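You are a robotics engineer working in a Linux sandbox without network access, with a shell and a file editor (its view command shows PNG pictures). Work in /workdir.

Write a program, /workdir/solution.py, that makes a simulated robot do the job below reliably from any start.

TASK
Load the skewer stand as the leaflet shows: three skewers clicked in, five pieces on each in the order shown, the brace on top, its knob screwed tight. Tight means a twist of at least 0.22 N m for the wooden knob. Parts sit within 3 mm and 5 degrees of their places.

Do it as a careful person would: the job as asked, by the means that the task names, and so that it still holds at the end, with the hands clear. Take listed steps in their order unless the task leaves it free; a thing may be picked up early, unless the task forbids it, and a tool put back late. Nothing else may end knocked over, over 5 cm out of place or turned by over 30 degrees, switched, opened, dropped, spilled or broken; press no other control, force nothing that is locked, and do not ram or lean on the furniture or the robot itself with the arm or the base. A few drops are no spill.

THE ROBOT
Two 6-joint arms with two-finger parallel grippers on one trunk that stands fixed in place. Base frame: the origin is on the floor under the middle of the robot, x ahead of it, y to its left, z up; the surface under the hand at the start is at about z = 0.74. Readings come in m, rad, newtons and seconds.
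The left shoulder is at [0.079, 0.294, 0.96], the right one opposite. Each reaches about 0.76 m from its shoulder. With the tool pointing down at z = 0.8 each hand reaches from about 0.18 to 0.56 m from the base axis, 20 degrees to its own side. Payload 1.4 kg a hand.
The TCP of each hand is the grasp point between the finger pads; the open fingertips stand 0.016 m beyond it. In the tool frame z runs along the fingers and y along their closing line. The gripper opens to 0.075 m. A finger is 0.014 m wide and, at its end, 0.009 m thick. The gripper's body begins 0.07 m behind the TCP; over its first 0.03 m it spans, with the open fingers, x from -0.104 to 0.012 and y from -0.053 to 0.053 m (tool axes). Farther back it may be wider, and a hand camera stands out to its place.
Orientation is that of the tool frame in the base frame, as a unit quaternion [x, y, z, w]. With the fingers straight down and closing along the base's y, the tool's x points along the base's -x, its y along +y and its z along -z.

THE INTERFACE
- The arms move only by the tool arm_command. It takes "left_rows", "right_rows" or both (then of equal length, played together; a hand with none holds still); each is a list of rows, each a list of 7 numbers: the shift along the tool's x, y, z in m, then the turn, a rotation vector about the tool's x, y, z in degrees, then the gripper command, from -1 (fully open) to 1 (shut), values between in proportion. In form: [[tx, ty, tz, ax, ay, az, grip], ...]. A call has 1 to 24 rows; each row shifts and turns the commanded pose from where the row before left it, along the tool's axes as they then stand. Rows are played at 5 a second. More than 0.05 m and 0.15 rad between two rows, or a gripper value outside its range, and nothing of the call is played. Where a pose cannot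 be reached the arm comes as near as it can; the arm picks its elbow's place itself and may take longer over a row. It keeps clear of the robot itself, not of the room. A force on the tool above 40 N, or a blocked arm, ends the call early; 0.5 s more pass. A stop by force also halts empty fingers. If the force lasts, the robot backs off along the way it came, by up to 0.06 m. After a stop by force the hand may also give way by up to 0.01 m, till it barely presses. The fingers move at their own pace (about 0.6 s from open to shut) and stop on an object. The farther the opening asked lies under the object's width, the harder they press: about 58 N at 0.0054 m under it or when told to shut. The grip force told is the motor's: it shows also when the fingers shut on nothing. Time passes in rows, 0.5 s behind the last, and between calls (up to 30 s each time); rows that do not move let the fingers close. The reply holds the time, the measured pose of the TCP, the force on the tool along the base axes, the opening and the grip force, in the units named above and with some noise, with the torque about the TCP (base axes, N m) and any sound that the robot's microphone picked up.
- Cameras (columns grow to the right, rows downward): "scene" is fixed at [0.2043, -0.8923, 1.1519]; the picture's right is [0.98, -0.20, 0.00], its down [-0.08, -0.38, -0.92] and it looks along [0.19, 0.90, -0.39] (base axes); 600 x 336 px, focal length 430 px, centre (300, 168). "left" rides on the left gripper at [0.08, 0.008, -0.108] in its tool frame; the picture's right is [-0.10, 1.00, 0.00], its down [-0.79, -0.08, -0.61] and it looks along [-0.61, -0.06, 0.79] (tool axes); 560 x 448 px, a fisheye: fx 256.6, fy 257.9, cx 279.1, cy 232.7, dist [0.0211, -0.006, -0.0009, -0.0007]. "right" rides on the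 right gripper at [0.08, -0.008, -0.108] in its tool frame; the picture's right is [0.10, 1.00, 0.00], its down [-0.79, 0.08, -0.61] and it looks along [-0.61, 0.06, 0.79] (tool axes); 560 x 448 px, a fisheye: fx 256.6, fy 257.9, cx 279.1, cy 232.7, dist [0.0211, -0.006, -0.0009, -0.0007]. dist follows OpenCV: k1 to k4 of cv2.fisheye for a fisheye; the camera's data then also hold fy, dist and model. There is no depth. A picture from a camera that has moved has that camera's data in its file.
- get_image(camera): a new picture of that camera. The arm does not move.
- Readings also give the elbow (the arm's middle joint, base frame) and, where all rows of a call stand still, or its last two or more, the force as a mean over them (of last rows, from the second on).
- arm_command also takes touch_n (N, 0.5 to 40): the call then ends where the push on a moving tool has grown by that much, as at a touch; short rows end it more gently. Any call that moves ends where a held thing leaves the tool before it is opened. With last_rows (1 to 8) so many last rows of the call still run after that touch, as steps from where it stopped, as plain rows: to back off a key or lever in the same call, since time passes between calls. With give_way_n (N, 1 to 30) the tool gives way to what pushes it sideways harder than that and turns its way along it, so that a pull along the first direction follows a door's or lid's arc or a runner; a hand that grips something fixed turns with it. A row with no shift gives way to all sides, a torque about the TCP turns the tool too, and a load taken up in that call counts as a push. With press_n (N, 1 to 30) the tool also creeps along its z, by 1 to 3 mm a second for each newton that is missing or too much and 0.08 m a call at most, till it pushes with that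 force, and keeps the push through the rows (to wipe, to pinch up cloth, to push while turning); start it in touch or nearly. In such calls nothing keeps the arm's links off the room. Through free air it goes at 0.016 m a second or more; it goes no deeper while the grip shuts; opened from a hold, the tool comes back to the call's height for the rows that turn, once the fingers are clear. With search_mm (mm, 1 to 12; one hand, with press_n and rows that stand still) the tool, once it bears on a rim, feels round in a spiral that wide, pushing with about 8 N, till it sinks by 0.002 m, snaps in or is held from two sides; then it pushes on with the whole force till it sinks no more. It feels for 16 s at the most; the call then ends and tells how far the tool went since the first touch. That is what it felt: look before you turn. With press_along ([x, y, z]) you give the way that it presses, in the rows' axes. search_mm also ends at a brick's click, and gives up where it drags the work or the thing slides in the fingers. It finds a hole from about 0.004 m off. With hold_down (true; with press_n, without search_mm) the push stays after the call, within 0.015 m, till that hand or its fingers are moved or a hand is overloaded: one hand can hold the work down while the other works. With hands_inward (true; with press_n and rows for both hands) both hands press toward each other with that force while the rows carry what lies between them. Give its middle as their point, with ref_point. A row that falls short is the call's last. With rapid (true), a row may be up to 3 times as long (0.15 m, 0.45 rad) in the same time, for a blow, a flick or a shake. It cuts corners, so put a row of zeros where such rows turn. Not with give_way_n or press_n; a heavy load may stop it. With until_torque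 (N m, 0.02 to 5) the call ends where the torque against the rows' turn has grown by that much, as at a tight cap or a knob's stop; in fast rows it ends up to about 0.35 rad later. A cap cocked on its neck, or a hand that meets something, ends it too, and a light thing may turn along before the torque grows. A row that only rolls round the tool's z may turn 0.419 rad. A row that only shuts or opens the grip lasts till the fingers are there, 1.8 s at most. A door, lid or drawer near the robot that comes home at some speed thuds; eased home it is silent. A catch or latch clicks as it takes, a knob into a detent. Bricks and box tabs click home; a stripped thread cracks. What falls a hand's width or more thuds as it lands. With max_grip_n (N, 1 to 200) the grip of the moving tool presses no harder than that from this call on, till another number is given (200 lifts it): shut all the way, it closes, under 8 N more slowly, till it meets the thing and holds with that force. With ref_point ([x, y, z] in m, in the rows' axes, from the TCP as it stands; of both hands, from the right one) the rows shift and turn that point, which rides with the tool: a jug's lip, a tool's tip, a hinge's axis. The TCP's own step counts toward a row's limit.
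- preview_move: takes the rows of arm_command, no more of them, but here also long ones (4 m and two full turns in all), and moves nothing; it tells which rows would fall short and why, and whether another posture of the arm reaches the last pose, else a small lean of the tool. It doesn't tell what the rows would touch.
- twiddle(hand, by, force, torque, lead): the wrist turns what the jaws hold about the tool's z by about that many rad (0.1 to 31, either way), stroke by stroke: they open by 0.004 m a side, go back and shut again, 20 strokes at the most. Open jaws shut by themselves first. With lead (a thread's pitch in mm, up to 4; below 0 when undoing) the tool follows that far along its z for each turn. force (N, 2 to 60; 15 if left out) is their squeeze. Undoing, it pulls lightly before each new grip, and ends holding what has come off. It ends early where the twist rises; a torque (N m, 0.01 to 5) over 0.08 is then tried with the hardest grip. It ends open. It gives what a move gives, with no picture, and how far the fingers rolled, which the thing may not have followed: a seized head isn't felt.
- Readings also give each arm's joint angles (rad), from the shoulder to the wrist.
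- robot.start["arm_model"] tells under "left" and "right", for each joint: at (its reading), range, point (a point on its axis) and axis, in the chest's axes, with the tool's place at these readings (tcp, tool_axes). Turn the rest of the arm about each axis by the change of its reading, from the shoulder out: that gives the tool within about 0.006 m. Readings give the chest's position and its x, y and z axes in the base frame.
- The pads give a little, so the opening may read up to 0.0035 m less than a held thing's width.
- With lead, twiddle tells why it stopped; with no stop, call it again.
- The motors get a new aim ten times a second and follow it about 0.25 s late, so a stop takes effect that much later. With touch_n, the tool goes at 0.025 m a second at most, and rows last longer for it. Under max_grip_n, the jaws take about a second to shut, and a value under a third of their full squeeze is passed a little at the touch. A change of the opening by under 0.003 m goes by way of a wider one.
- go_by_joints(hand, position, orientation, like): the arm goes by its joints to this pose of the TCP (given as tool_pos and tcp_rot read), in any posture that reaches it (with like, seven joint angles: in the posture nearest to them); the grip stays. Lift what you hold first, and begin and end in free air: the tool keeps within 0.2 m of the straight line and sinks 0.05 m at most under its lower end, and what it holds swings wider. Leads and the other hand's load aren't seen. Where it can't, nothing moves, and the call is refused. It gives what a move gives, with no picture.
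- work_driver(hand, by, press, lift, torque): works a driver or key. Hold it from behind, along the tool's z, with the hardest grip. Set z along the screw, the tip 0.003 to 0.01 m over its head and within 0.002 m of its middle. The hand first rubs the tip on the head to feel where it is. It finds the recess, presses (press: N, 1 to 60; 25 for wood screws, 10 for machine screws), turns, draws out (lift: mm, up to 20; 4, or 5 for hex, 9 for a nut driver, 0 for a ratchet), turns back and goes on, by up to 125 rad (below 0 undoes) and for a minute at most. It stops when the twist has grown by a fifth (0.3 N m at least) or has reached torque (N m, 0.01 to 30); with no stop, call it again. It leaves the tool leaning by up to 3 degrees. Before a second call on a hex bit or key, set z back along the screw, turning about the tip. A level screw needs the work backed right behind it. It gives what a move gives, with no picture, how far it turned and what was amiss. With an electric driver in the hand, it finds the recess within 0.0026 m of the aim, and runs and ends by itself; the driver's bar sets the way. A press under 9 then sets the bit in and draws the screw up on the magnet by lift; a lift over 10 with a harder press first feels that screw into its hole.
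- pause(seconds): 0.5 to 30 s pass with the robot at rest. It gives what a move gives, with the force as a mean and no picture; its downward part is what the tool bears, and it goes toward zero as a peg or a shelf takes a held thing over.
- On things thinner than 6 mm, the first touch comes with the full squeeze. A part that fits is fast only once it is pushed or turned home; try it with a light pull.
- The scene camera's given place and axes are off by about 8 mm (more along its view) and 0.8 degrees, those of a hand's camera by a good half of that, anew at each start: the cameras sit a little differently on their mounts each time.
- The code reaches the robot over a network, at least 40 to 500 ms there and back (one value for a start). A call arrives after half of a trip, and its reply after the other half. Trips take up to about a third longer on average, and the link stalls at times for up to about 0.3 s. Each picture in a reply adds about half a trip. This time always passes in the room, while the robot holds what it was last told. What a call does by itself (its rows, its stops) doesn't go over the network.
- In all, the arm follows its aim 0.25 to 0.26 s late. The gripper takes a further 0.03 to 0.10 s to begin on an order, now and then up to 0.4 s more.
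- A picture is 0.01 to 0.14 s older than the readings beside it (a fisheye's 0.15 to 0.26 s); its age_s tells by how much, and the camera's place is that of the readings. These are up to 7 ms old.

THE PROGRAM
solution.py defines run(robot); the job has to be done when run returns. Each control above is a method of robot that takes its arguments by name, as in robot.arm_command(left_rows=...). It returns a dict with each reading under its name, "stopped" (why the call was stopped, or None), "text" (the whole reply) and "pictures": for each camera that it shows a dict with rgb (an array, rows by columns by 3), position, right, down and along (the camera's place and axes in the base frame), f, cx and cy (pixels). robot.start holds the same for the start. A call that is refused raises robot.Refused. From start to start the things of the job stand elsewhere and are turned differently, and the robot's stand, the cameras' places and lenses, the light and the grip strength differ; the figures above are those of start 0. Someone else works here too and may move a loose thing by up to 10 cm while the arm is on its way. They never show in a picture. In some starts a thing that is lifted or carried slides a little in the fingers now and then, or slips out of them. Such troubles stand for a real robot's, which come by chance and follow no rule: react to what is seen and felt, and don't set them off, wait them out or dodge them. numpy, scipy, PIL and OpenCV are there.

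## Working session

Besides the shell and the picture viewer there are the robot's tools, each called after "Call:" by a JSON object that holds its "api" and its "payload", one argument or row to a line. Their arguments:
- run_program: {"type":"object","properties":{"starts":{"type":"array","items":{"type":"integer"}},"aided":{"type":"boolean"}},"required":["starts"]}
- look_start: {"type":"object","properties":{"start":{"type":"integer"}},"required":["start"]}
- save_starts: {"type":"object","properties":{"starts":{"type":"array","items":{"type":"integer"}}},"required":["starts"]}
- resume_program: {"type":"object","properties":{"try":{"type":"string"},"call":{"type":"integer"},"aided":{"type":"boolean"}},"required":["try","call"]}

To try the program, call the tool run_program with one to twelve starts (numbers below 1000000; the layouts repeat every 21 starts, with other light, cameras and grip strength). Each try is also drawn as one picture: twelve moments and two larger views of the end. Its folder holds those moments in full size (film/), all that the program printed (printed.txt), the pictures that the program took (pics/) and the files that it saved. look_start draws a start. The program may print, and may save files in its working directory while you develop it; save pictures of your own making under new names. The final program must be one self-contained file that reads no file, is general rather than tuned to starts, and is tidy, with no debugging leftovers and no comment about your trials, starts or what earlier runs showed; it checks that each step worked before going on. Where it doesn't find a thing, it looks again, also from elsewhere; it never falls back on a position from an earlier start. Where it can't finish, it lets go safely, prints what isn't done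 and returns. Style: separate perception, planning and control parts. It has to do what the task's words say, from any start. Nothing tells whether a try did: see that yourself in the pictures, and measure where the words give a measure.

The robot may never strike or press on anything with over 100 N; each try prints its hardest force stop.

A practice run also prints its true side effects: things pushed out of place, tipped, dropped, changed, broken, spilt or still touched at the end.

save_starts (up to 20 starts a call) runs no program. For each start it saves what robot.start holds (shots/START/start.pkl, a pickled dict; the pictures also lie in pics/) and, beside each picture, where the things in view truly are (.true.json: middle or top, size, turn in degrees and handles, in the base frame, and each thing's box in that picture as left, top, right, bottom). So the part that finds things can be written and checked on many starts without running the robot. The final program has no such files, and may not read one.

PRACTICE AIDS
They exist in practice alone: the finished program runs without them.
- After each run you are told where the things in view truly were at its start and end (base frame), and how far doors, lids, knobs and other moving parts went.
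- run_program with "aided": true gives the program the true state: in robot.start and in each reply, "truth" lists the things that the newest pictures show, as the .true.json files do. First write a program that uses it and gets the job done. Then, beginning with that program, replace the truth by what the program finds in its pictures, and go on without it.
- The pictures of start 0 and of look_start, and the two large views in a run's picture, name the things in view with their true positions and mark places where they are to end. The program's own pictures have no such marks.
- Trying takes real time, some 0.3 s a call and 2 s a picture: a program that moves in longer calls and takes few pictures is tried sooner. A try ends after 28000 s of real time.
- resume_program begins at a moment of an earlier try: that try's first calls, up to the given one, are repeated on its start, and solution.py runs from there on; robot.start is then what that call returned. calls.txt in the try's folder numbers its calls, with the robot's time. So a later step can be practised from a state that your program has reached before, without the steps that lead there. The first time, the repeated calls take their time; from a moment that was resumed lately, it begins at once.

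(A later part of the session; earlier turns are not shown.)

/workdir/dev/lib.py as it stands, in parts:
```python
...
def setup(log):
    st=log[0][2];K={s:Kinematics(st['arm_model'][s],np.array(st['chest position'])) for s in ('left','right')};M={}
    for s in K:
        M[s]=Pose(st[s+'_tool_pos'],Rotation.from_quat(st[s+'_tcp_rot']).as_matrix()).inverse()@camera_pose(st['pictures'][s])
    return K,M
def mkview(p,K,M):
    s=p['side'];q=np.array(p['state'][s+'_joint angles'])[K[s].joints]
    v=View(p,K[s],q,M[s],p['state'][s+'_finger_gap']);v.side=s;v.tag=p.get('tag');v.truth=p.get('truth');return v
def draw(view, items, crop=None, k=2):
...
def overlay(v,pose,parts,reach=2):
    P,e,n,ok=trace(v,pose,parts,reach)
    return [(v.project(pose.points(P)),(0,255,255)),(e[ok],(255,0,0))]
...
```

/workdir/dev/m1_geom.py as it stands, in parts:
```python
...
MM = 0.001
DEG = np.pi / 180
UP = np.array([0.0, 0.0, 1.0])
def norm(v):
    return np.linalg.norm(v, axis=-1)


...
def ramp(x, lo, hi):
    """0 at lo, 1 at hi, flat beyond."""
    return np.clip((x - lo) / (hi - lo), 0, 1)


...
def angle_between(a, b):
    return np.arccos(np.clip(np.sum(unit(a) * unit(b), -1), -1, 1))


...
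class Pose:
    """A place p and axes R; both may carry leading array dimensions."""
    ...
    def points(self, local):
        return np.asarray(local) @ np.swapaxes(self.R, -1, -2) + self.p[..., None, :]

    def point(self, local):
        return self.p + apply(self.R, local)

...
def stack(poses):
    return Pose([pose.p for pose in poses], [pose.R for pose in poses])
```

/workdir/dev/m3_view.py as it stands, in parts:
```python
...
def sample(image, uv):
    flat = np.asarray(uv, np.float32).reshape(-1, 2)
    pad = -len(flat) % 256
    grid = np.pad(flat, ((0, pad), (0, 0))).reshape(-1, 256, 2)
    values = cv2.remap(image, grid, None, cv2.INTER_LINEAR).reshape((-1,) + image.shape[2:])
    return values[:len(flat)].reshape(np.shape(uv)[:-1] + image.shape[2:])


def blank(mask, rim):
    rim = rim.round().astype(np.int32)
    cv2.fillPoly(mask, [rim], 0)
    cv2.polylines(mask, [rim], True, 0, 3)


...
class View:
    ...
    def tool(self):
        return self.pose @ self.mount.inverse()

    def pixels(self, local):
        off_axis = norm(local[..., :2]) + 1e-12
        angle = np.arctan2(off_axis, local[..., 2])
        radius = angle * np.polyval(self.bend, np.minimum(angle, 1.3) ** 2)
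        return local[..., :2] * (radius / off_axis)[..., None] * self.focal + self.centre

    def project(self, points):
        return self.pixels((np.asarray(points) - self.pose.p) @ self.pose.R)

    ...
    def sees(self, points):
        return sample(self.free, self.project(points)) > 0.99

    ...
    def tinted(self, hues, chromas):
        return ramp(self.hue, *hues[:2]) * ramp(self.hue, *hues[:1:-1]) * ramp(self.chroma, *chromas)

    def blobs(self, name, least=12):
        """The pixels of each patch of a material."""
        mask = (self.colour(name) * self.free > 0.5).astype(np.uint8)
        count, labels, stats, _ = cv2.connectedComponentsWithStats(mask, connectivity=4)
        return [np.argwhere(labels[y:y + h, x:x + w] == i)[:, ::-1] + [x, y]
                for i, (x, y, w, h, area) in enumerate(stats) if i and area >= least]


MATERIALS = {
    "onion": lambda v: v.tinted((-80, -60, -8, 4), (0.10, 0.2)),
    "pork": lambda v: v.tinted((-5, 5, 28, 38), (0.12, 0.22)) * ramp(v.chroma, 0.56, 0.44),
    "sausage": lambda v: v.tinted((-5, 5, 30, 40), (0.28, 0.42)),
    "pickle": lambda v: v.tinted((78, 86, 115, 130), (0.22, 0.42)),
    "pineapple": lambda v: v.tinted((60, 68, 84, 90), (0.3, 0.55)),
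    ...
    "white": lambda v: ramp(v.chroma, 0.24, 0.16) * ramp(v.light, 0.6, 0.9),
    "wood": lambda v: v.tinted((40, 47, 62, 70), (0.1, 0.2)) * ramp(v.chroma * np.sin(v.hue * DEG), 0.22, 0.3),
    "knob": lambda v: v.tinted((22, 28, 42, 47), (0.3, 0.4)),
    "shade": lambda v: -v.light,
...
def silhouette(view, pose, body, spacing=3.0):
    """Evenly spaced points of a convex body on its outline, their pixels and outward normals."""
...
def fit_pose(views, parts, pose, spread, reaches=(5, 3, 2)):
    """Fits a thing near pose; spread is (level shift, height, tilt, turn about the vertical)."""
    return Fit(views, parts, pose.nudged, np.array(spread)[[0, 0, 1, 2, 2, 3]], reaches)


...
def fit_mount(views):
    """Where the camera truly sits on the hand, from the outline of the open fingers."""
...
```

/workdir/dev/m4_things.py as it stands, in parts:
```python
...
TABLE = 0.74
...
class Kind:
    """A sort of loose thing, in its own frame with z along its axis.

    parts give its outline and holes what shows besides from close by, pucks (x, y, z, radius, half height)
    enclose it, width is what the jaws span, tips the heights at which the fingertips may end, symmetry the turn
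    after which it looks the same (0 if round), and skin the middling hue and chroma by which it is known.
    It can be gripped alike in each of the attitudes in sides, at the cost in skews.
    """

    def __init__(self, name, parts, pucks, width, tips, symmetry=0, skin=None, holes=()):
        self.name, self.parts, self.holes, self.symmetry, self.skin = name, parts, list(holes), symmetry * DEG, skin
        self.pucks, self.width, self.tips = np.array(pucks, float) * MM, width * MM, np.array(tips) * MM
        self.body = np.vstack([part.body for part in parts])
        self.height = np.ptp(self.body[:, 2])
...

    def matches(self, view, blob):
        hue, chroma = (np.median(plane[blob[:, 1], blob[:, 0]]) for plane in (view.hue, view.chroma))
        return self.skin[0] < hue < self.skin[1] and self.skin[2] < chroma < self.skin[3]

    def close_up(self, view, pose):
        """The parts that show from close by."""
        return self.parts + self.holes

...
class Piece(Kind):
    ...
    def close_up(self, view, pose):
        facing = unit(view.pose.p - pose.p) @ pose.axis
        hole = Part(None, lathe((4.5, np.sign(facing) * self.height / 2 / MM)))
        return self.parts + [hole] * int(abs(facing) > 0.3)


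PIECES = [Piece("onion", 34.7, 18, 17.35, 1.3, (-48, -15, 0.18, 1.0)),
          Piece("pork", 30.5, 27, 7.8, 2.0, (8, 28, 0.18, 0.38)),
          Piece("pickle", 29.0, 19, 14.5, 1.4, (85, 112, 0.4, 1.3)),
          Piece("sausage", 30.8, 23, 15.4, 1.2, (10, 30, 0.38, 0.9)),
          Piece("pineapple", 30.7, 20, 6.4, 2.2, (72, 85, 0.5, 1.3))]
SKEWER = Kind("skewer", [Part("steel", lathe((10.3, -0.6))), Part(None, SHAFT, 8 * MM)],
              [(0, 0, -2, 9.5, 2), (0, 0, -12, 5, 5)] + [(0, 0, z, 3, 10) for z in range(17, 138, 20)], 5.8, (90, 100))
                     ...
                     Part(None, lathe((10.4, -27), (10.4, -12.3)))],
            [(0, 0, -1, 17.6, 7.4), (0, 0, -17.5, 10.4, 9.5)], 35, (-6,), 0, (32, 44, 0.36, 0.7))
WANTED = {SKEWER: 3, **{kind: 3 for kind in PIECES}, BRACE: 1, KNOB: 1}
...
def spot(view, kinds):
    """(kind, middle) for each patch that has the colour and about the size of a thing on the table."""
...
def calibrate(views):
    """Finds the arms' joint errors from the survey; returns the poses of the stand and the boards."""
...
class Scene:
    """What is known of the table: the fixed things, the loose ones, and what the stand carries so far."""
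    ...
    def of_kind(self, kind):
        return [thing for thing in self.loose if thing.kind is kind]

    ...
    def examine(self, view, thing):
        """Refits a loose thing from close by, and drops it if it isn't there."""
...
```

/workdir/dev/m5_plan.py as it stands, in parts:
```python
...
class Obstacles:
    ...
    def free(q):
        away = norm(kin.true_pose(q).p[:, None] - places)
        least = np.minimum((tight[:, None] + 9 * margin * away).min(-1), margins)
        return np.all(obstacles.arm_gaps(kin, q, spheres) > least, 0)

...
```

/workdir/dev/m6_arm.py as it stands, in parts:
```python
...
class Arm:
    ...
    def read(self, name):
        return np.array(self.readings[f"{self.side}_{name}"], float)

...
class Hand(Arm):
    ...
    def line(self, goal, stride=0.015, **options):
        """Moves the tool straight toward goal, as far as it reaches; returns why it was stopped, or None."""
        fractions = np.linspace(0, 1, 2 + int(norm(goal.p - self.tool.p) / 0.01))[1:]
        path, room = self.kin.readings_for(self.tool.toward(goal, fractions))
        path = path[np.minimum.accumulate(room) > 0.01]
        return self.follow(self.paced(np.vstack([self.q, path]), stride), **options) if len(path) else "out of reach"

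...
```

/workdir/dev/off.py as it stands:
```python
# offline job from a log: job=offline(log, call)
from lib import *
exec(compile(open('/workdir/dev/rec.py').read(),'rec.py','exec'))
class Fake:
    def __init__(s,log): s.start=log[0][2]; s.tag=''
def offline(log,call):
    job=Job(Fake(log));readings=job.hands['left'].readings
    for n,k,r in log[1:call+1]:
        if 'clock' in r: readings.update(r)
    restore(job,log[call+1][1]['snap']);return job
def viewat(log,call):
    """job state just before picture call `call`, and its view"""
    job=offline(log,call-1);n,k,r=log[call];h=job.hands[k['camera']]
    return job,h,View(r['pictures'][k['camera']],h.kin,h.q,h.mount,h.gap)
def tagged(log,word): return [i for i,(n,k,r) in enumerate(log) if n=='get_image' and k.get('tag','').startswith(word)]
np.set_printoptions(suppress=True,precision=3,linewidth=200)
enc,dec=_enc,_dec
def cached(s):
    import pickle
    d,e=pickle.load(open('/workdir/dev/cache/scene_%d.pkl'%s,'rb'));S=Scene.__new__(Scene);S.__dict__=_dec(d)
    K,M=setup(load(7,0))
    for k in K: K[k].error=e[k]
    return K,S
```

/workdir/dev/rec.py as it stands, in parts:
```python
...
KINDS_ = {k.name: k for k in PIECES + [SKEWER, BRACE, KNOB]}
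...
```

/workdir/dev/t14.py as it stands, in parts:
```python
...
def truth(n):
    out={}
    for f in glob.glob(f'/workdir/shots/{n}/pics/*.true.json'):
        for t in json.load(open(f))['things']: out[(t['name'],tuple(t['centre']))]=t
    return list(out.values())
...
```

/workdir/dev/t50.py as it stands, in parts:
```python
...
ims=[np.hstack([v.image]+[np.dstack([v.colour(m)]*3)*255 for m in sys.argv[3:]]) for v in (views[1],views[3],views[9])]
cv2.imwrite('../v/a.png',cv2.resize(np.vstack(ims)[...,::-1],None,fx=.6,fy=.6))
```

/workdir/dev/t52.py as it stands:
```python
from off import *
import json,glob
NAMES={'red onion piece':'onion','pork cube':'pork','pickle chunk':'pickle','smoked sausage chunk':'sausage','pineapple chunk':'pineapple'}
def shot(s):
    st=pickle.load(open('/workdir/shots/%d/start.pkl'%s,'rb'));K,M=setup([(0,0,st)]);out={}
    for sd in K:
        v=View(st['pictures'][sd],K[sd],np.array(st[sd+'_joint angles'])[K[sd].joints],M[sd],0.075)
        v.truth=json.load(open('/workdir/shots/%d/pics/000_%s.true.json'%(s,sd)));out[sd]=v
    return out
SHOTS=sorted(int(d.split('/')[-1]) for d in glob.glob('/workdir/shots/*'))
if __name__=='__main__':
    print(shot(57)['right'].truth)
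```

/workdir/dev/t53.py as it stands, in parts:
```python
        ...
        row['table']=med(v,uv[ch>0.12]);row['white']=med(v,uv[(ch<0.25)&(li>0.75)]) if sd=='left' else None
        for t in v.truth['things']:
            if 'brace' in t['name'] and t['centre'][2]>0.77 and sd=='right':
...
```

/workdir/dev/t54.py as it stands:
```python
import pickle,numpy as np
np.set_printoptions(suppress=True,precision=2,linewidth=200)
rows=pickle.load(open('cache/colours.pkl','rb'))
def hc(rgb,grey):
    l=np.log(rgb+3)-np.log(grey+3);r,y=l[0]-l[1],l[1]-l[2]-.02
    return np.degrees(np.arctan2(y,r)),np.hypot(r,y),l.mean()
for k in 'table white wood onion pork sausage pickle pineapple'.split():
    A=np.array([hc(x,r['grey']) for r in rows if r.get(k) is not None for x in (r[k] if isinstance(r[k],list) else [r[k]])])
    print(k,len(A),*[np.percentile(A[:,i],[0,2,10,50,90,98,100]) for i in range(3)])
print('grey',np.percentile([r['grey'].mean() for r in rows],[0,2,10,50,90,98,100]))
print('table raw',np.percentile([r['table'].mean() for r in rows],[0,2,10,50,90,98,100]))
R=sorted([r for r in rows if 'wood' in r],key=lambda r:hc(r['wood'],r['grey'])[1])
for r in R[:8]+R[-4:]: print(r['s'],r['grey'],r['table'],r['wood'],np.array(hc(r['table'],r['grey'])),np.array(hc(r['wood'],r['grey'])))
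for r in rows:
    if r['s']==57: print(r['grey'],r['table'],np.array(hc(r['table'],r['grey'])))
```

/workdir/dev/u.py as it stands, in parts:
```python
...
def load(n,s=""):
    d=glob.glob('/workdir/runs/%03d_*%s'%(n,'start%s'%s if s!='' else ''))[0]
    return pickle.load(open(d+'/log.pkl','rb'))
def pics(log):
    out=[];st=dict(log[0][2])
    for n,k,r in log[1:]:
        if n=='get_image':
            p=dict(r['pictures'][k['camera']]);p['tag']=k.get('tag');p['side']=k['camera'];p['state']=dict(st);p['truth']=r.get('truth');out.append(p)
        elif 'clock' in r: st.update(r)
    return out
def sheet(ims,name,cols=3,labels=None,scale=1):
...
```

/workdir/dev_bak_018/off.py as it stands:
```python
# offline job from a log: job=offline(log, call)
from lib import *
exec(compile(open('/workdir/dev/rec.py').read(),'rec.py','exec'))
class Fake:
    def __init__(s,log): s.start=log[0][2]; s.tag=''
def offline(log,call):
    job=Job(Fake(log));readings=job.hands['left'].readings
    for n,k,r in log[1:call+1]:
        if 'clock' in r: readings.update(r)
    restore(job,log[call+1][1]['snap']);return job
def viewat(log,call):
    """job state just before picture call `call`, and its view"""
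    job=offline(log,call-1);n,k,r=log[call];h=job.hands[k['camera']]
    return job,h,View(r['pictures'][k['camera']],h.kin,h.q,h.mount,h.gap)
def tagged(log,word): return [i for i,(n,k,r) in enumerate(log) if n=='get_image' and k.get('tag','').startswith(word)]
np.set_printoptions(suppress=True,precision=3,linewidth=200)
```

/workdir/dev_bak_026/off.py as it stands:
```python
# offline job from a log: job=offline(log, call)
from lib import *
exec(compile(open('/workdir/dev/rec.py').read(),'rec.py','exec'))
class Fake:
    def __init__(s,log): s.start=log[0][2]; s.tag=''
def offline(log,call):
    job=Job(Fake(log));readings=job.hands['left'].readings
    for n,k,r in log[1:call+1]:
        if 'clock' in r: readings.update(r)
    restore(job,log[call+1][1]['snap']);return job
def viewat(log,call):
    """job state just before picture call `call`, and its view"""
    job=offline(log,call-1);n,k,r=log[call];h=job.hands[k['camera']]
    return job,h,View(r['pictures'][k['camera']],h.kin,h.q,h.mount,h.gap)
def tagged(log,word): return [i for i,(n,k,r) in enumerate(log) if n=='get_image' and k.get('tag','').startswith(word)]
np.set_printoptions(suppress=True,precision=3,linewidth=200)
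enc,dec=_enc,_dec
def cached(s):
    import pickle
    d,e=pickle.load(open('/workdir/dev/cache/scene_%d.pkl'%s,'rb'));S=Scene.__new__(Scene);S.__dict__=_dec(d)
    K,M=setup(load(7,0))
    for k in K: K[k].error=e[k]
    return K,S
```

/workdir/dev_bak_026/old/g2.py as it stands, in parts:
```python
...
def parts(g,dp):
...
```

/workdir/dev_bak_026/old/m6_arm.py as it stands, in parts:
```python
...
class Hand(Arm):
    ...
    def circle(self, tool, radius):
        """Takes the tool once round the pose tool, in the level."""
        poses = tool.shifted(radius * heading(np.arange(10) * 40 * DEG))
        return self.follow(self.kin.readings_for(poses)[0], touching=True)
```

```bash
cd /workdir/dev; sed -i "s/        for t in v.truth\['things'\]:/        for t in [t for t in v.truth['things'] if 'box' in t]:/" t53.py; python t53.py 2>&1 | tail -3; python t54.py
```

```text
table 200 [44.5  46.18 47.75 49.61 51.51 53.64 54.58] [0.23 0.25 0.26 0.29 0.31 0.32 0.33] [0.34 0.41 0.46 0.56 0.66 0.72 0.94]
white 100 [ 45.56  70.1   83.83  94.69 106.67 127.14 144.94] [0.04 0.05 0.06 0.09 0.1  0.12 0.14] [0.96 1.08 1.13 1.2  1.28 1.3  1.44]
wood 71 [49.81 50.34 51.85 54.22 60.95 64.   64.86] [0.29 0.31 0.32 0.37 0.39 0.4  0.41] [0.48 0.53 0.59 0.66 0.76 0.81 0.84]
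onion 216 [-40.51 -39.27 -36.92 -32.25 -28.2  -26.23 -23.2 ] [0.17 0.2  0.24 0.28 0.3  0.31 0.33] [0.43 0.62 0.75 0.88 1.03 1.1  1.33]
pork 130 [ 9.57 10.96 13.72 17.73 21.5  23.19 24.35] [0.16 0.21 0.24 0.29 0.3  0.32 0.35] [0.52 0.61 0.74 0.91 1.04 1.13 1.45]
sausage 107 [ 7.63 11.5  18.31 21.48 24.17 28.74 34.62] [0.14 0.24 0.45 0.53 0.57 0.59 0.6 ] [-0.22  0.18  0.35  0.58  0.77  0.97  1.13]
pickle 92 [88.37 89.25 90.14 91.51 92.87 93.72 95.06] [0.2  0.28 0.46 0.67 0.72 0.74 0.75] [0.22 0.33 0.55 0.73 0.89 1.   1.07]
pineapple 181 [72.7  75.58 77.5  79.55 80.94 84.06 93.98] [0.35 0.44 0.59 0.79 0.84 0.86 0.86] [0.41 0.52 0.73 0.87 1.02 1.18 1.23]
grey [38.4  43.66 48.25 58.5  70.69 78.07 99.95]
table raw [ 80.4   82.29  89.48 107.45 126.4  142.12 176.19]
149 [65.32 61.9  61.95] [138.5  110.02  86.94] [152.42 121.78  93.91] [50.34  0.27  0.54] [54.24  0.29  0.63]
124 [64.82 63.68 65.52] [146.59 119.4   94.2 ] [152.3  128.65  98.56] [52.3   0.3   0.58] [60.92  0.31  0.63]
19 [71.16 68.71 67.16] [149.16 119.07  90.16] [161.16 129.18  95.74] [50.74  0.29  0.51] [53.77  0.31  0.58]
135 [65.79 63.42 61.73] [144.61 114.45  86.14] [152.9  123.1   90.41] [49.91  0.3   0.55] [55.14  0.31  0.61]
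9 [51.23 51.47 53.44] [122.46 102.54  82.66] [127.55 108.72  83.94] [51.65  0.29  0.64] [58.98  0.31  0.68]
107 [60.79 53.7  51.01] [139.56 103.06  75.83] [149.88 109.    78.59] [52.04  0.29  0.6 ] [52.08  0.31  0.66]
138 [61.38 61.15 62.48] [141.78 117.75  96.97] [161.62 132.03 102.38] [46.8   0.26  0.62] [51.94  0.32  0.72]
2 [64.28 64.16 68.45] [132.87 109.8   92.65] [136.57 110.58  90.  ] [48.26  0.28  0.5 ] [49.81  0.32  0.51]
152 [72.72 71.42 67.45] [153.05 123.49  88.84] [193.42 153.12 101.19] [51.84  0.31  0.51] [57.22  0.39  0.7 ]
21 [55.81 56.16 57.36] [107.34  88.5   69.78] [121.56  96.    69.32] [49.86  0.3   0.42] [53.13  0.39  0.48]
20 [49.19 47.69 48.09] [114.78  90.6   70.21] [123.24  92.69  65.47] [49.31  0.31  0.6 ] [52.42  0.41  0.6 ]
131 [63.   61.17 63.  ] [131.04 102.75  80.15] [158. 120.  86.] [49.95  0.32  0.48] [53.98  0.41  0.61]
[62.6  62.92 64.67] [165.61 141.15 115.67] [51.18  0.26  0.76]
[67.26 68.65 71.18] [168.77 145.77 122.34] [48.75  0.25  0.72]
```

```bash
cd /workdir/dev; cat > t55.py <<'E'
from t52 import *
exec(open('t54.py').read().split('for k in')[0])
R=sorted(rows,key=lambda r:-r['table'].mean())
for r in R[:8]+R[-3:]:
    print(r['s'],r['sd'],r['grey'].round(),r['table'].round(),np.array(hc(r['table'],r['grey'])),{k:np.round(np.mean([hc(x,r['grey'])[1] for x in r[k]]),2) for k in 'onion pork sausage pickle pineapple'.split() if k in r})
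sheet([shot(r['s'])[r['sd']].image[:340].astype(np.uint8) for r in R[:5]+R[-1:]],'a',3,[(r['s'],r['sd']) for r in R[:5]+R[-1:]],0.85)
E
python t55.py
```

```text
154 right [ 99.  98. 103.] [207. 174. 147.] [47.81  0.25  0.55] {'onion': np.float32(0.19), 'sausage': np.float32(0.47)}
136 right [91. 92. 95.] [187. 154. 124.] [48.33  0.3   0.49] {}
57 right [67. 69. 71.] [169. 146. 122.] [48.75  0.25  0.72] {}
140 left [82. 74. 71.] [185. 141. 105.] [53.29  0.29  0.59] {'onion': np.float32(0.26), 'pork': np.float32(0.16), 'pineapple': np.float32(0.68)}
140 right [84. 80. 77.] [179. 142. 105.] [53.64  0.29  0.53] {'pork': np.float32(0.28)}
57 left [63. 63. 65.] [166. 141. 116.] [51.18  0.26  0.76] {'onion': np.float32(0.27), 'pork': np.float32(0.26), 'sausage': np.float32(0.5), 'pineapple': np.float32(0.35)}
25 left [71. 71. 73.] [169. 140. 110.] [50.64  0.3   0.64] {'pork': np.float32(0.26), 'pineapple': np.float32(0.82)}
144 right [72. 64. 58.] [180. 132.  94.] [50.49  0.29  0.68] {}
135 left [40. 39. 37.] [103.  81.  59.] [48.68  0.31  0.69] {'onion': np.float32(0.29), 'pork': np.float32(0.3), 'sausage': np.float32(0.55), 'pickle': np.float32(0.73)}
115 right [47. 48. 50.] [95. 80. 66.] [46.79  0.28  0.49] {}
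33 right [50. 50. 48.] [99. 81. 61.] [49.5   0.3   0.45] {'onion': np.float32(0.31), 'sausage': np.float32(0.57), 'pineapple': np.float32(0.85)}
```

View /workdir/v/a.png

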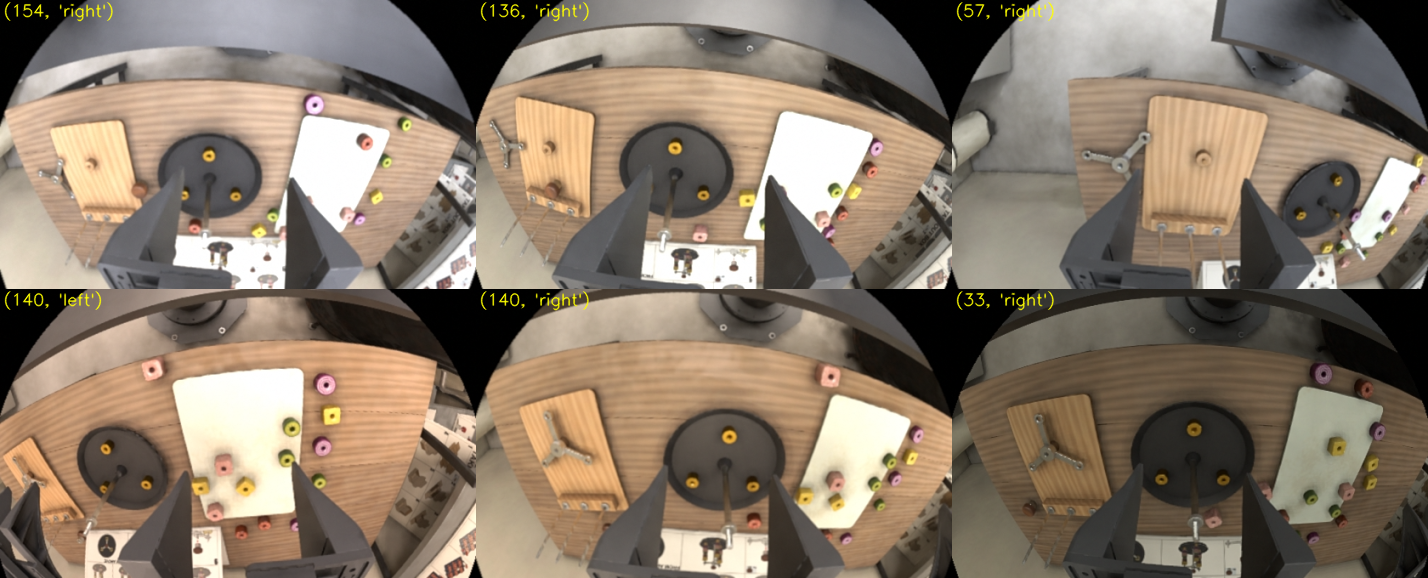

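```bash
cd /workdir/dev; cat > t56.py <<'E'
exec(open('t54.py').read().split('for k in')[0])
import cv2
im=np.full((700,1400,3),255,np.uint8)
cols=dict(table=(0,80,140),wood=(0,160,255),onion=(200,0,200),pork=(140,140,255),sausage=(0,0,200),pickle=(0,160,0),pineapple=(0,200,200))
for k,c in cols.items():
    for r in rows:
        for x in ([] if r.get(k) is None else r[k] if isinstance(r[k],list) else [r[k]]):
            h,ch,l=hc(x,r['grey'])
            cv2.circle(im,(int(x.max()*2.6),int(690-ch*750)),2,c,-1)
            cv2.circle(im,(700+int(x.max()*2.6),int(690-(h+45)*4.5)),2,c,-1)
for v in range(0,260,50):
    for o in (0,700): cv2.line(im,(o+int(v*2.6),0),(o+int(v*2.6),700),(200,200,200));cv2.putText(im,str(v),(o+int(v*2.6),695),0,.4,(0,0,0))
for v in np.arange(0,.9,.1): cv2.putText(im,'%.1f'%v,(0,int(690-v*750)),0,.4,(0,0,0))
cv2.imwrite('../v/a.png',im)
E
python t56.py
```

```text
(no output)
```

View /workdir/v/a.png

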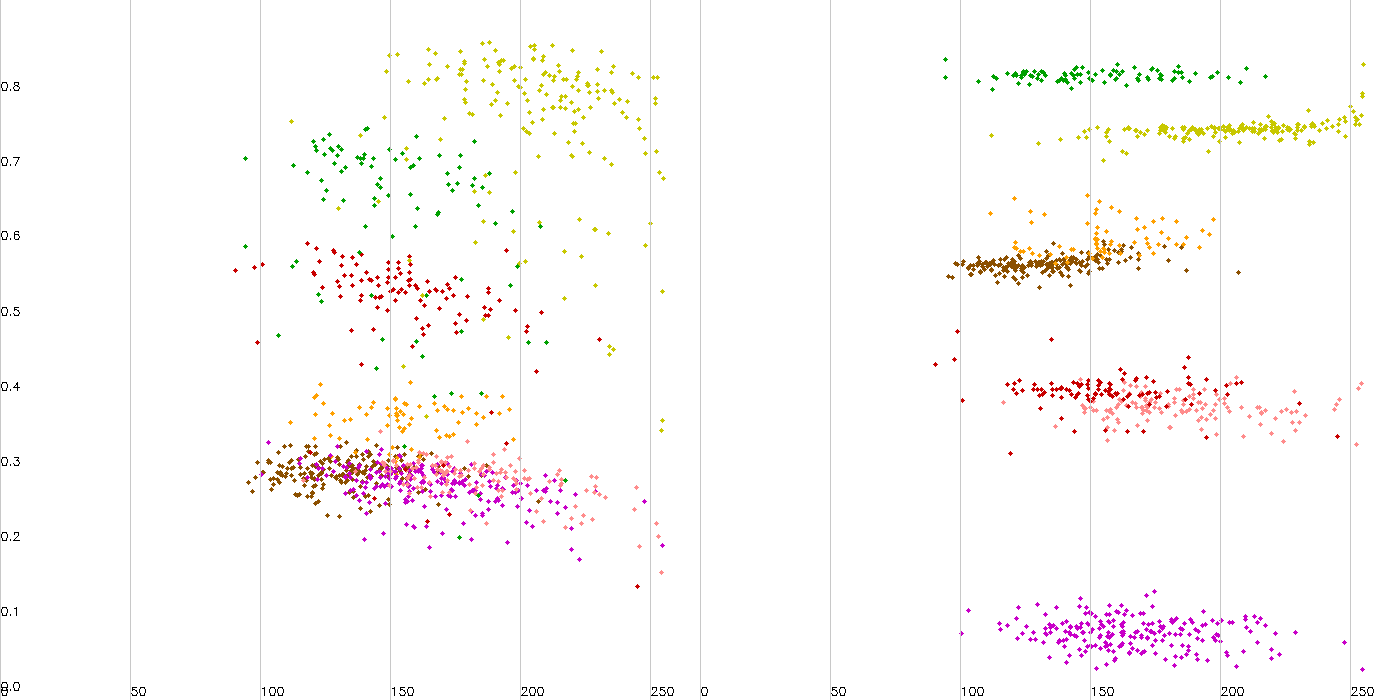

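```bash
cd /workdir/dev; ls ../runs | tr '\n' ' '; cat > sv.py <<'E'
from off import *
SURVEYS=[(7,0),(7,2),(7,7),(8,14),(8,11),(20,44),(20,53),(20,56),(27,46),(27,57),(27,60),(27,62)]
def survey_views(run,start,first=0):
    log=load(run,start);K,M=setup(log);P=pics(log)[first:first+12]
    for sd in K: M[sd]=fit_mount([mkview(p,K,M) for p in P if p['side']==sd])
    return K,[mkview(p,K,M) for p in P]
E
cat > t57.py <<'E'
from sv import *
out={}
for rs in SURVEYS:
    K,V=survey_views(*rs)
    if rs==(27,57): MATERIALS['wood']=lambda v: v.tinted((40, 47, 62, 70), (0.1, 0.2)) * ramp(v.chroma * np.sin(v.hue * DEG), 0.2, 0.24)
    else: MATERIALS['wood']=lambda v: v.tinted((40, 47, 62, 70), (0.1, 0.2)) * ramp(v.chroma * np.sin(v.hue * DEG), 0.22, 0.3)
    stand,boards=calibrate(V);B=boards['wood'];rows=[]
    g=np.mgrid[-.17:.17:.006,-.13:.13:.006].reshape(2,-1).T;d=np.maximum(abs(g[:,0])-.135,abs(g[:,1])-.095)
    for v in V:
        P=B.points(np.c_[g,np.full(len(g),.01)]);ok=v.sees(P)&(P[:,0]>0.19)&(P[:,2]<v.pose.p[2])
        uv=v.project(P);F=np.stack([sample(a,uv) for a in (v.hue,v.chroma,v.light)],1)
        ok&=(F[:,0]>38)&(F[:,0]<72)&(F[:,1]>0.1)
        allw=(v.free>0)&(v.hue>40)&(v.hue<70)&(v.chroma>0.12)
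        if (ok&(d<-.01)).sum()>200 and norm((B.p-v.pose.p)[:2])<0.3: rows.append((F[ok&(d<-.01)],F[ok&(d>.012)],np.stack([v.hue[allw],v.chroma[allw],v.light[allw]],1)[::20]))
    out[rs]=rows
pickle.dump(out,open('cache/wood.pkl','wb'))
E
python t57.py; cat > t58.py <<'E'
import pickle,numpy as np
np.set_printoptions(suppress=True,precision=2,linewidth=200)
out=pickle.load(open('cache/wood.pkl','rb'))
for k in (0,0.5,1,1.5):
  for pct in (None,30,50):
    f=lambda F: np.log(F[:,1]*np.sin(np.radians(F[:,0])))+k*F[:,2]
    B,T=[],[]
    for rs,rows in out.items():
        for b,t,a in rows:
            ref=0 if pct is None else np.percentile(f(a),pct)
            B.append(np.percentile(f(b)-ref,20));T.append(np.percentile(f(t)-ref,80))
    print(k,pct,'board20',np.percentile(B,[0,10,50]),'table80',np.percentile(T,[50,90,100]))
E
python t58.py
```

```text
002_start20 004_start0 005_start0 006_start0 006_start6 007_start0 007_start2 007_start7 008_start11 008_start14 009_start0 010_start0 011_start0 012_start0 012_start7 013_start0 014_start0 015_start0 016_start0 017_start0 018_start0 018_start7 019_start7 020_start44 020_start53 020_start56 021_start44 022_start44 023_start44 024_start44 025_start44 026_start44 027_start46 027_start57 027_start60 027_start62 0 None board20 [-1.56 -1.36 -1.18] table80 [-1.51 -1.42 -1.36]
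0 30 board20 [0.23 0.41 0.5 ] table80 [0.17 0.23 0.57]
0 50 board20 [0.17 0.32 0.39] table80 [0.07 0.1  0.14]
0.5 None board20 [-1.04 -0.91 -0.82] table80 [-1.18 -1.09 -1.05]
0.5 30 board20 [0.38 0.51 0.6 ] table80 [0.23 0.32 0.62]
0.5 50 board20 [0.3  0.38 0.45] table80 [0.08 0.12 0.18]
1 None board20 [-0.87 -0.64 -0.53] table80 [-0.82 -0.7  -0.6 ]
1 30 board20 [0.39 0.49 0.62] table80 [0.29 0.4  0.65]
1 50 board20 [0.24 0.31 0.43] table80 [0.1  0.18 0.24]
1.5 None board20 [-0.73 -0.4  -0.2 ] table80 [-0.46 -0.29 -0.11]
1.5 30 board20 [0.34 0.43 0.62] table80 [0.34 0.44 0.7 ]
1.5 50 board20 [0.16 0.27 0.41] table80 [0.14 0.23 0.3 ]
```

```bash
cd /workdir/dev; python - <<'E'
import re
s=open('m3_view.py').read()
s=s.replace('''    "wood": lambda v: v.tinted((40, 47, 62, 70), (0.1, 0.2)) * ramp(v.chroma * np.sin(v.hue * DEG), 0.22, 0.3),
''','''    "wood": light_wood,
''')
s=s.replace('''MATERIALS = {
''','''def light_wood(view):
    """The wooden board has the table's hue, but is more golden than the table, even in a glare."""
    wooden = view.tinted((38, 45, 64, 72), (0.1, 0.14))
    golden = np.log(np.maximum(view.chroma * np.sin(view.hue * DEG), 0.01)) + 0.5 * view.light
    return wooden * ramp(golden - np.median(np.r_[golden[wooden * view.free > 0.5], 0]), 0.14, 0.32)


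MATERIALS = {
''')
open('m3_view.py','w').write(s)
E
cat > t59.py <<'E'
from t52 import *
C=collections.Counter();bad=[]
for s in SHOTS:
    for sd,v in shot(s).items():
        sp=spot(v,PIECES);uvs=[v.project(at) for k,at in sp]
        for t in v.truth['things']:
            if t['name'] in NAMES and 'box' in t:
                l,tp,r,b=t['box'];m=np.mgrid[l:r,tp:b].reshape(2,-1).T
                if r-l>19 and (sample(v.free,m)>.99).all() and l>2 and r<557:
                    got=tuple(sorted(k.name for (k,at),u in zip(sp,uvs) if l+3<u[0]<r-3 and tp+3<u[1]<b-3))
                    C[NAMES[t['name']],got]+=1
                    if got!=(NAMES[t['name']],): bad.append((cv2.resize(cv2.getRectSubPix(v.image,(50,50),((l+r)/2,(tp+b)/2)),None,fx=3,fy=3).astype(np.uint8),'%d %s'%(s,','.join(g[:3] for g in got))))
for k in sorted(C): print(k,C[k])
sheet([b[0] for b in bad[:45]],'a',9,[b[1] for b in bad[:45]])
E
python t59.py
```

```text
('onion', ('onion',)) 266
('pickle', ()) 4
('pickle', ('pickle',)) 163
('pineapple', ()) 5
('pineapple', ('pickle',)) 1
('pineapple', ('pickle', 'pineapple')) 1
('pineapple', ('pineapple',)) 199
('pork', ()) 2
('pork', ('pork',)) 216
('sausage', ()) 3
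('sausage', ('pork',)) 7
('sausage', ('pork', 'sausage')) 1
('sausage', ('sausage',)) 176
```

View /workdir/v/a.png

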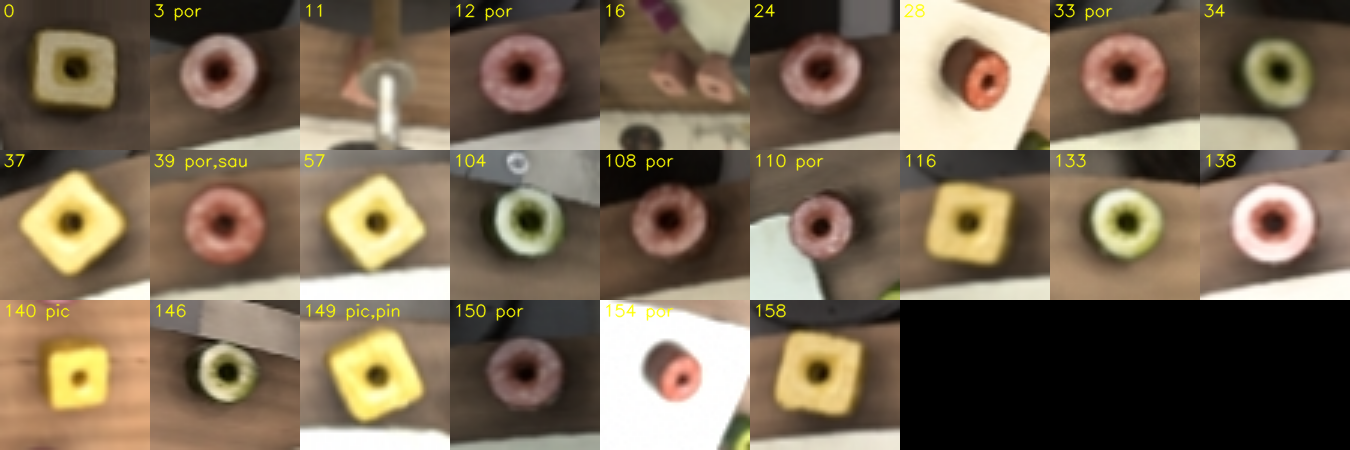

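```bash
cd /workdir/dev; cat > t60.py <<'E'
from off import *
FULL=[(18,0),(18,7),(20,44),(20,53),(20,56),(27,46),(27,60),(27,62)]
D=collections.defaultdict(list)
for rs in FULL:
    log=load(*rs)
    for word in ('at','hover'):
      for c in tagged(log,word):
        name=log[c][1]['tag'].split()[1]
        if name in('skewer','brace','knob'): continue
        job,h,v=viewat(log,c);kind=KINDS_[name]
        S=offline(log,c).scene;c_=S.of_kind(kind)
        if not c_: continue
        t=min(c_,key=lambda t:norm(t.pose.p-h.tool.p))
        rim=silhouette(v,t.pose,0.85*kind.body)[1]
        m=np.ones(v.free.shape,np.uint8);blank(m,rim);m=(m==0)&(v.free>0)
        if m.sum()<100: continue
        D[word,name].append([np.median(v.hue[m]),np.median(v.chroma[m]),np.percentile(v.chroma[m],75),np.median(v.light[m])])
for k in sorted(D):
    A=np.array(D[k]);print(k,len(A),*[np.percentile(A[:,i],[0,10,90,100]).round(2) for i in range(4)])
E
python t60.py
```

```text
('at', 'onion') 26 [-33.92 -33.64 -19.55  78.17] [0.22 0.36 0.77 0.84] [0.36 0.49 1.03 1.11] [-0.45 -0.17  0.62  1.47]
('at', 'pickle') 12 [ 94.77  95.82 109.55 111.53] [0.39 0.41 0.87 1.  ] [0.45 0.5  1.04 1.14] [-0.39 -0.25  0.26  0.37]
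('at', 'pineapple') 9 [77.86 77.88 79.67 79.94] [0.68 0.69 0.9  0.9 ] [0.77 0.8  1.04 1.07] [0.28 0.4  0.81 0.92]
('at', 'pork') 20 [10.96 13.13 21.52 21.87] [0.25 0.26 0.33 0.36] [0.28 0.28 0.38 0.41] [0.26 0.45 0.91 0.94]
('at', 'sausage') 13 [22.66 23.99 31.02 32.4 ] [0.36 0.38 0.73 0.82] [0.42 0.46 0.92 0.94] [-0.51 -0.47  0.25  0.34]
('hover', 'onion') 37 [-37.86 -35.4  -27.17 -26.03] [0.25 0.27 0.5  0.71] [0.33 0.35 0.96 1.06] [0.05 0.25 0.79 1.  ]
('hover', 'pickle') 12 [ 94.41  94.66 108.38 111.68] [0.47 0.51 0.76 0.8 ] [0.53 0.62 1.03 1.11] [-0.01  0.03  0.48  0.55]
('hover', 'pineapple') 10 [78.04 78.32 80.02 80.15] [0.74 0.75 0.86 0.89] [0.8  0.83 0.99 1.01] [0.56 0.57 0.97 1.04]
('hover', 'pork') 20 [10.16 13.85 20.96 21.89] [0.26 0.26 0.33 0.34] [0.28 0.28 0.37 0.4 ] [0.39 0.72 1.07 1.14]
('hover', 'sausage') 26 [21.78 22.7  32.41 34.7 ] [0.33 0.44 0.76 0.81] [0.48 0.52 0.91 1.  ] [-0.43 -0.03  0.49  0.54]
```

```bash
cd /workdir/dev; cat > t61.py <<'E'
from t52 import *
D=collections.defaultdict(list)
def feat(v,m):
    clip=(v.image[m].max(1)<250);clip|=clip.mean()<0.15
    return [np.median(v.hue[m]),np.median(v.hue[m][clip]),np.median(v.chroma[m]),np.percentile(v.chroma[m],80),np.median(v.light[m]),np.percentile(v.light[m],30)]
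for s in SHOTS:
    for sd,v in shot(s).items():
        for t in v.truth['things']:
            if t['name'] in NAMES and 'box' in t:
                l,tp,r,b=t['box'];m=np.mgrid[l:r,tp:b].reshape(2,-1).T
                if r-l>19 and (sample(v.free,m)>.99).all() and l>2 and r<557:
                    name=NAMES[t['name']]
                    for cl in {'pork':('pork','sausage'),'sausage':('pork','sausage'),'pickle':('pickle','pineapple'),'pineapple':('pickle','pineapple'),'onion':('onion',)}[name]:
                        for blob in v.blobs(cl,30):
                            u=blob.mean(0)
                            if l+5<u[0]<r-5 and tp+5<u[1]<b-5 and .3<len(blob)/len(m)<1.1: D['far '+cl,name].append(feat(v,(blob[:,1],blob[:,0])))
FULL=[(18,0),(18,7),(20,44),(20,53),(20,56),(27,46),(27,60),(27,62)]
for rs in FULL:
    log=load(*rs)
    for c in tagged(log,'hover'):
        name=log[c][1]['tag'].split()[1]
        if name in('skewer','brace','knob'): continue
        job,h,v=viewat(log,c);kind=KINDS_[name]
        S=offline(log,c).scene;c_=S.of_kind(kind)
        if not c_: continue
        t=min(c_,key=lambda t:norm(t.pose.p-h.tool.p))
        m=np.ones(v.free.shape,np.uint8);blank(m,silhouette(v,t.pose,0.85*kind.body)[1]);m=(m==0)&(v.free>0)
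        if m.sum()>100: D['hover',name].append(feat(v,m))
pickle.dump(dict(D),open('cache/skins.pkl','wb'))
E
python t61.py; cat > t62.py <<'E'
import pickle,numpy as np
np.set_printoptions(suppress=True,precision=2,linewidth=200)
D=pickle.load(open('cache/skins.pkl','rb'))
for k in sorted(D):
    A=np.array(D[k]);q=[0,3,50,97,100]
    print(k,len(A),'hue',np.percentile(A[:,1],q).round(),'c80',np.percentile(A[:,3],q),'c80-.2l',np.percentile(A[:,3]-.2*A[:,5],q))
E
python t62.py
```

```text
('far onion', 'onion') 266 hue [-39. -36. -31. -26. -24.] c80 [0.25 0.28 0.41 0.68 0.82] c80-.2l [0.08 0.12 0.33 0.67 0.84]
('far pickle', 'pickle') 162 hue [89. 90. 92. 94. 96.] c80 [0.55 0.61 0.75 0.92 1.13] c80-.2l [0.45 0.53 0.72 0.99 1.19]
('far pickle', 'pineapple') 3 hue [84. 84. 84. 87. 87.] c80 [0.62 0.63 0.66 0.72 0.73] c80-.2l [0.42 0.42 0.47 0.55 0.55]
('far pineapple', 'pineapple') 203 hue [74. 76. 79. 80. 83.] c80 [0.63 0.69 0.85 0.98 1.03] c80-.2l [0.47 0.52 0.74 0.99 1.04]
('far pork', 'pork') 215 hue [14. 16. 20. 25. 26.] c80 [0.25 0.28 0.32 0.37 0.4 ] c80-.2l [0.06 0.11 0.2  0.31 0.38]
('far pork', 'sausage') 35 hue [11. 13. 24. 27. 27.] c80 [0.31 0.33 0.47 0.48 0.48] c80-.2l [0.19 0.21 0.42 0.51 0.51]
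('far sausage', 'sausage') 172 hue [19. 20. 24. 27. 30.] c80 [0.49 0.52 0.58 0.66 0.74] c80-.2l [0.41 0.46 0.54 0.66 0.77]
('hover', 'onion') 37 hue [-38. -37. -32. -27. -26.] c80 [0.35 0.36 0.57 1.08 1.12] c80-.2l [0.24 0.25 0.5  1.07 1.14]
('hover', 'pickle') 12 hue [ 94.  94. 100. 111. 112.] c80 [0.54 0.57 0.76 1.12 1.15] c80-.2l [0.5  0.53 0.78 1.16 1.18]
('hover', 'pineapple') 10 hue [78. 78. 79. 80. 80.] c80 [0.81 0.82 0.98 1.02 1.03] c80-.2l [0.62 0.64 0.88 0.94 0.95]
('hover', 'pork') 20 hue [10. 10. 19. 22. 22.] c80 [0.28 0.28 0.32 0.4  0.41] c80-.2l [0.09 0.1  0.15 0.32 0.35]
('hover', 'sausage') 26 hue [22. 22. 25. 34. 35.] c80 [0.48 0.52 0.63 0.97 1.02] c80-.2l [0.44 0.48 0.57 1.04 1.08]
```

```bash
cd /workdir/dev; cp -r /workdir/dev /workdir/dev_bak_027 2>/dev/null; python - <<'E'
s=open('m4_things.py').read()
s=s.replace('''    def matches(self, view, blob):
        hue, chroma = (np.median(plane[blob[:, 1], blob[:, 0]]) for plane in (view.hue, view.chroma))
        return''','''    def matches(self, view, pixels):
        """Whether the patch that the pixels span has this kind's skin."""
        hue, chroma = view.skin(pixels)
        return''')
s=s.replace("(-48, -15, 0.18, 1.0)","(-48, -15, 0.2, 1.5)").replace("(8, 28, 0.18, 0.38)","(8, 28, 0.2, 0.44)").replace("(85, 112, 0.4, 1.3)","(86, 115, 0.45, 1.5)").replace("(10, 30, 0.38, 0.9)","(10, 30, 0.44, 1.2)").replace("(72, 85, 0.5, 1.3)","(72, 85, 0.55, 1.5)").replace("(32, 44, 0.36, 0.7)","(32, 44, 0.4, 0.9)")
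s=s.replace("and skin the middling hue and chroma by which it is known","and skin the ranges of hue and chroma by which it is known")
open('m4_things.py','w').write(s)
s=open('m3_view.py').read()
s=s.replace('''    def blobs(self''','''    def skin(self, pixels):
        """The hue and the chroma of the patch that the pixels span, apart from where it is dazzling or glossy."""
        hull = cv2.fillConvexPoly(np.zeros_like(self.free), cv2.convexHull(pixels.astype(np.int32)), 1)
        inside = hull * self.free > 0
        if not inside.any():
            return np.nan, np.nan
        peak = self.image[inside].max(1)
        return np.median(self.hue[inside][peak <= max(250, np.percentile(peak, 15))]), np.percentile(self.chroma[inside], 80)

    def blobs(self''')
open('m3_view.py','w').write(s)
E
python t59.py; cat > t63.py <<'E'
from sv import *
import sys
for rs in (eval(sys.argv[1]) if len(sys.argv)>1 else SURVEYS):
    K,V=survey_views(*rs);t=time.time()
    import io,contextlib
    with contextlib.redirect_stdout(io.StringIO()) as o:
        stand,boards=calibrate(V)
        S=Scene(V,stand,boards) if len(boards)==2 else None
    sk=[round(fit_pose(V, SKEWER.parts[:1], boards['wood'] @ Pose([0.1025, y, 0.0345]), (0.003, 1e-5, 1e-5, 1e-5), (4, 2)).agreement,2) for y in (0.055, 0.0, -0.055)]
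    L=[l.split() for l in o.getvalue().splitlines() if 'new' in l]
    print(rs,'%.0fs'%(time.time()-t),[len(S.of_kind(k)) for k in WANTED],'skewers',sk,'low',[(l[1],l[-2],l[-1]) for l in L if float(l[-2])<0.85 or int(l[-1])<3 or l[1]=='knob'])
E
python t63.py
```

```text
('onion', ('onion',)) 266
('pickle', ()) 4
('pickle', ('pickle',)) 163
('pineapple', ()) 4
('pineapple', ('pineapple',)) 202
('pork', ()) 2
('pork', ('pork',)) 216
('sausage', ()) 5
('sausage', ('pork',)) 5
('sausage', ('sausage',)) 177
(7, 0) 39s [3, 3, 3, 3, 3, 3, 1, 1] skewers [0.63, 0.56, 0.62] low [('knob', '0.95', '7')]
(7, 2) 34s [3, 3, 3, 3, 3, 3, 1, 1] skewers [0.53, 0.54, 0.56] low [('pork', '0.82', '4'), ('pickle', '0.99', '1'), ('knob', '0.94', '8')]
(7, 7) 35s [3, 3, 3, 3, 3, 3, 1, 1] skewers [0.55, 0.46, 0.62] low [('sausage', '0.76', '6'), ('knob', '0.85', '5')]
(8, 14) 34s [3, 3, 3, 3, 3, 3, 1, 1] skewers [0.5, 0.44, 0.54] low [('sausage', '0.79', '9'), ('sausage', '0.75', '8'), ('knob', '0.70', '4')]
(8, 11) 33s [3, 3, 3, 3, 3, 3, 1, 1] skewers [0.48, 0.47, 0.53] low [('pickle', '0.80', '7'), ('sausage', '0.69', '7'), ('knob', '0.82', '9')]
(20, 44) 30s [3, 3, 3, 3, 3, 3, 1, 1] skewers [0.48, 0.52, 0.53] low [('sausage', '0.81', '7'), ('pork', '0.77', '4'), ('pickle', '1.04', '1'), ('knob', '0.93', '6')]
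(20, 53) 33s [3, 3, 3, 3, 3, 3, 1, 1] skewers [0.55, 0.56, 0.58] low [('pickle', '0.79', '7'), ('sausage', '0.75', '7'), ('knob', '0.84', '9')]
(20, 56) 33s [3, 3, 3, 3, 3, 3, 1, 1] skewers [0.51, 0.51, 0.61] low [('sausage', '0.83', '9'), ('sausage', '0.73', '8'), ('knob', '0.60', '4')]
(27, 46) 35s [3, 3, 3, 3, 3, 3, 1, 1] skewers [0.44, 0.43, 0.43] low [('knob', '0.76', '8')]
(27, 57) 37s [3, 3, 3, 3, 3, 3, 1, 1] skewers [0.65, 0.6, 0.59] low [('sausage', '0.82', '5'), ('knob', '0.95', '7')]
(27, 60) 33s [3, 3, 3, 3, 3, 3, 1, 1] skewers [0.48, 0.51, 0.53] low [('sausage', '0.81', '5'), ('knob', '0.90', '9')]
(27, 62) 26s [2, 3, 3, 3, 3, 3, 1, 1] skewers [0.58, 0.45, 0.33] low [('sausage', '0.78', '7'), ('knob', '0.85', '8')]
```

```bash
cd /workdir/dev; cat t46.py; cat > t64.py <<'E'
from off import *
import sys
ims=[]
for run,start,calls in eval(sys.argv[1]):
  log=load(run,start)
  for c in calls:
    c=min(tagged(log,'hover'),key=lambda i:abs(i-c))
    job,h,v=viewat(log,c);S=job.scene;kind=KINDS_[log[c][1]['tag'].split()[1]]
    t=min(S.of_kind(kind),key=lambda t:norm(t.pose.p-h.tool.point([0,0,.06])))
    old=t.pose;S.examine(v,t)
    print(c,old.p/MM,t.pose.p/MM,'lowest',(t.pose.points(kind.body)[:,2].min()-TABLE)/MM,'tool tilt %.0f'%(angle_between(h.tool.axis,-UP)/DEG))
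    u=v.project(t.pose.p)
    ims.append(draw(v,[(silhouette(v,old,kind.body)[1],(0,255,0))]+overlay(v,t.pose,kind.close_up(v,t.pose)),(*u,55),4))
sheet(ims,'a',3)
E
python t64.py "[(27,62,[155,187,398]),(27,60,[133,137,141])]"
```

```text
from off import *
import sys,io,contextlib
for r,s in eval(sys.argv[1]):
    log=load(r,s)
    for c in tagged(log,'hover'):
        job,h,v=viewat(log,c);S=job.scene;kind=KINDS_[log[c][1]['tag'].split()[1]]
        if not kind.skin: continue
        aim=h.tool.point([0,0,0.06]);th=min(S.of_kind(kind),key=lambda t:norm(t.pose.p-aim));old=th.pose
        f=io.StringIO();t=time.time()
        with contextlib.redirect_stdout(f): S.examine(v,th)
        T=[x for x in log[c][2].get('truth') or [] if kind.name in x['name']];tr=''
        if T:
            x=min(T,key=lambda x:norm(np.array(x['centre'])-th.pose.p));tr='%s tilt %s'%(((th.pose.p-x['centre'])/MM).round(),x['tilt'])
        print(r,s,c,kind.name,'was %.0f'%(angle_between(old.axis,UP)/DEG),' '.join(f.getvalue().split()),'|',tr,'%.0fs'%(time.time()-t))
    del log
    ways ['22: 0.67', '10: 0.59']
    examine [ 0.826 -1.278 -6.32 ] tilt 22 agree 0.67
156 [199.574 226.813 755.076] [200.4   225.534 748.756] lowest -5.593846213842513 tool tilt 17
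    ways ['22: 0.64', '1: 0.69']
    examine [ 3.011 -1.424 -6.767] tilt 22 agree 0.64
188 [198.547 227.384 755.018] [201.559 225.961 748.252] lowest -6.172395387016305 tool tilt 16
    ways ['20: 0.69', '8: 0.61']
    examine [ 1.341 -0.236 -7.975] tilt 20 agree 0.69
398 [199.497 226.845 754.848] [200.837 226.609 746.873] lowest -7.085204568418324 tool tilt 20
    ways ['6: 0.66', '20: 0.77', '9: 0.69', '83: 0.37']
    examine [-1.832  2.495  5.139] tilt 20 agree 0.77
135 [563.717 135.52  759.426] [561.884 138.015 764.565] lowest 10.598817308037688 tool tilt 50
    ways ['6: 0.66', '20: 0.77', '9: 0.69', '83: 0.37']
    examine [-1.832  2.495  5.139] tilt 20 agree 0.77
135 [563.717 135.52  759.426] [561.884 138.015 764.565] lowest 10.598817308037688 tool tilt 50
    ways ['5: 0.69', '2: 0.91']
    examine [ 0.774 -2.067 -4.102] tilt 2 agree 0.91
139 [561.884 138.015 764.565] [562.659 135.948 760.463] lowest 11.463071699820192 tool tilt 31
```

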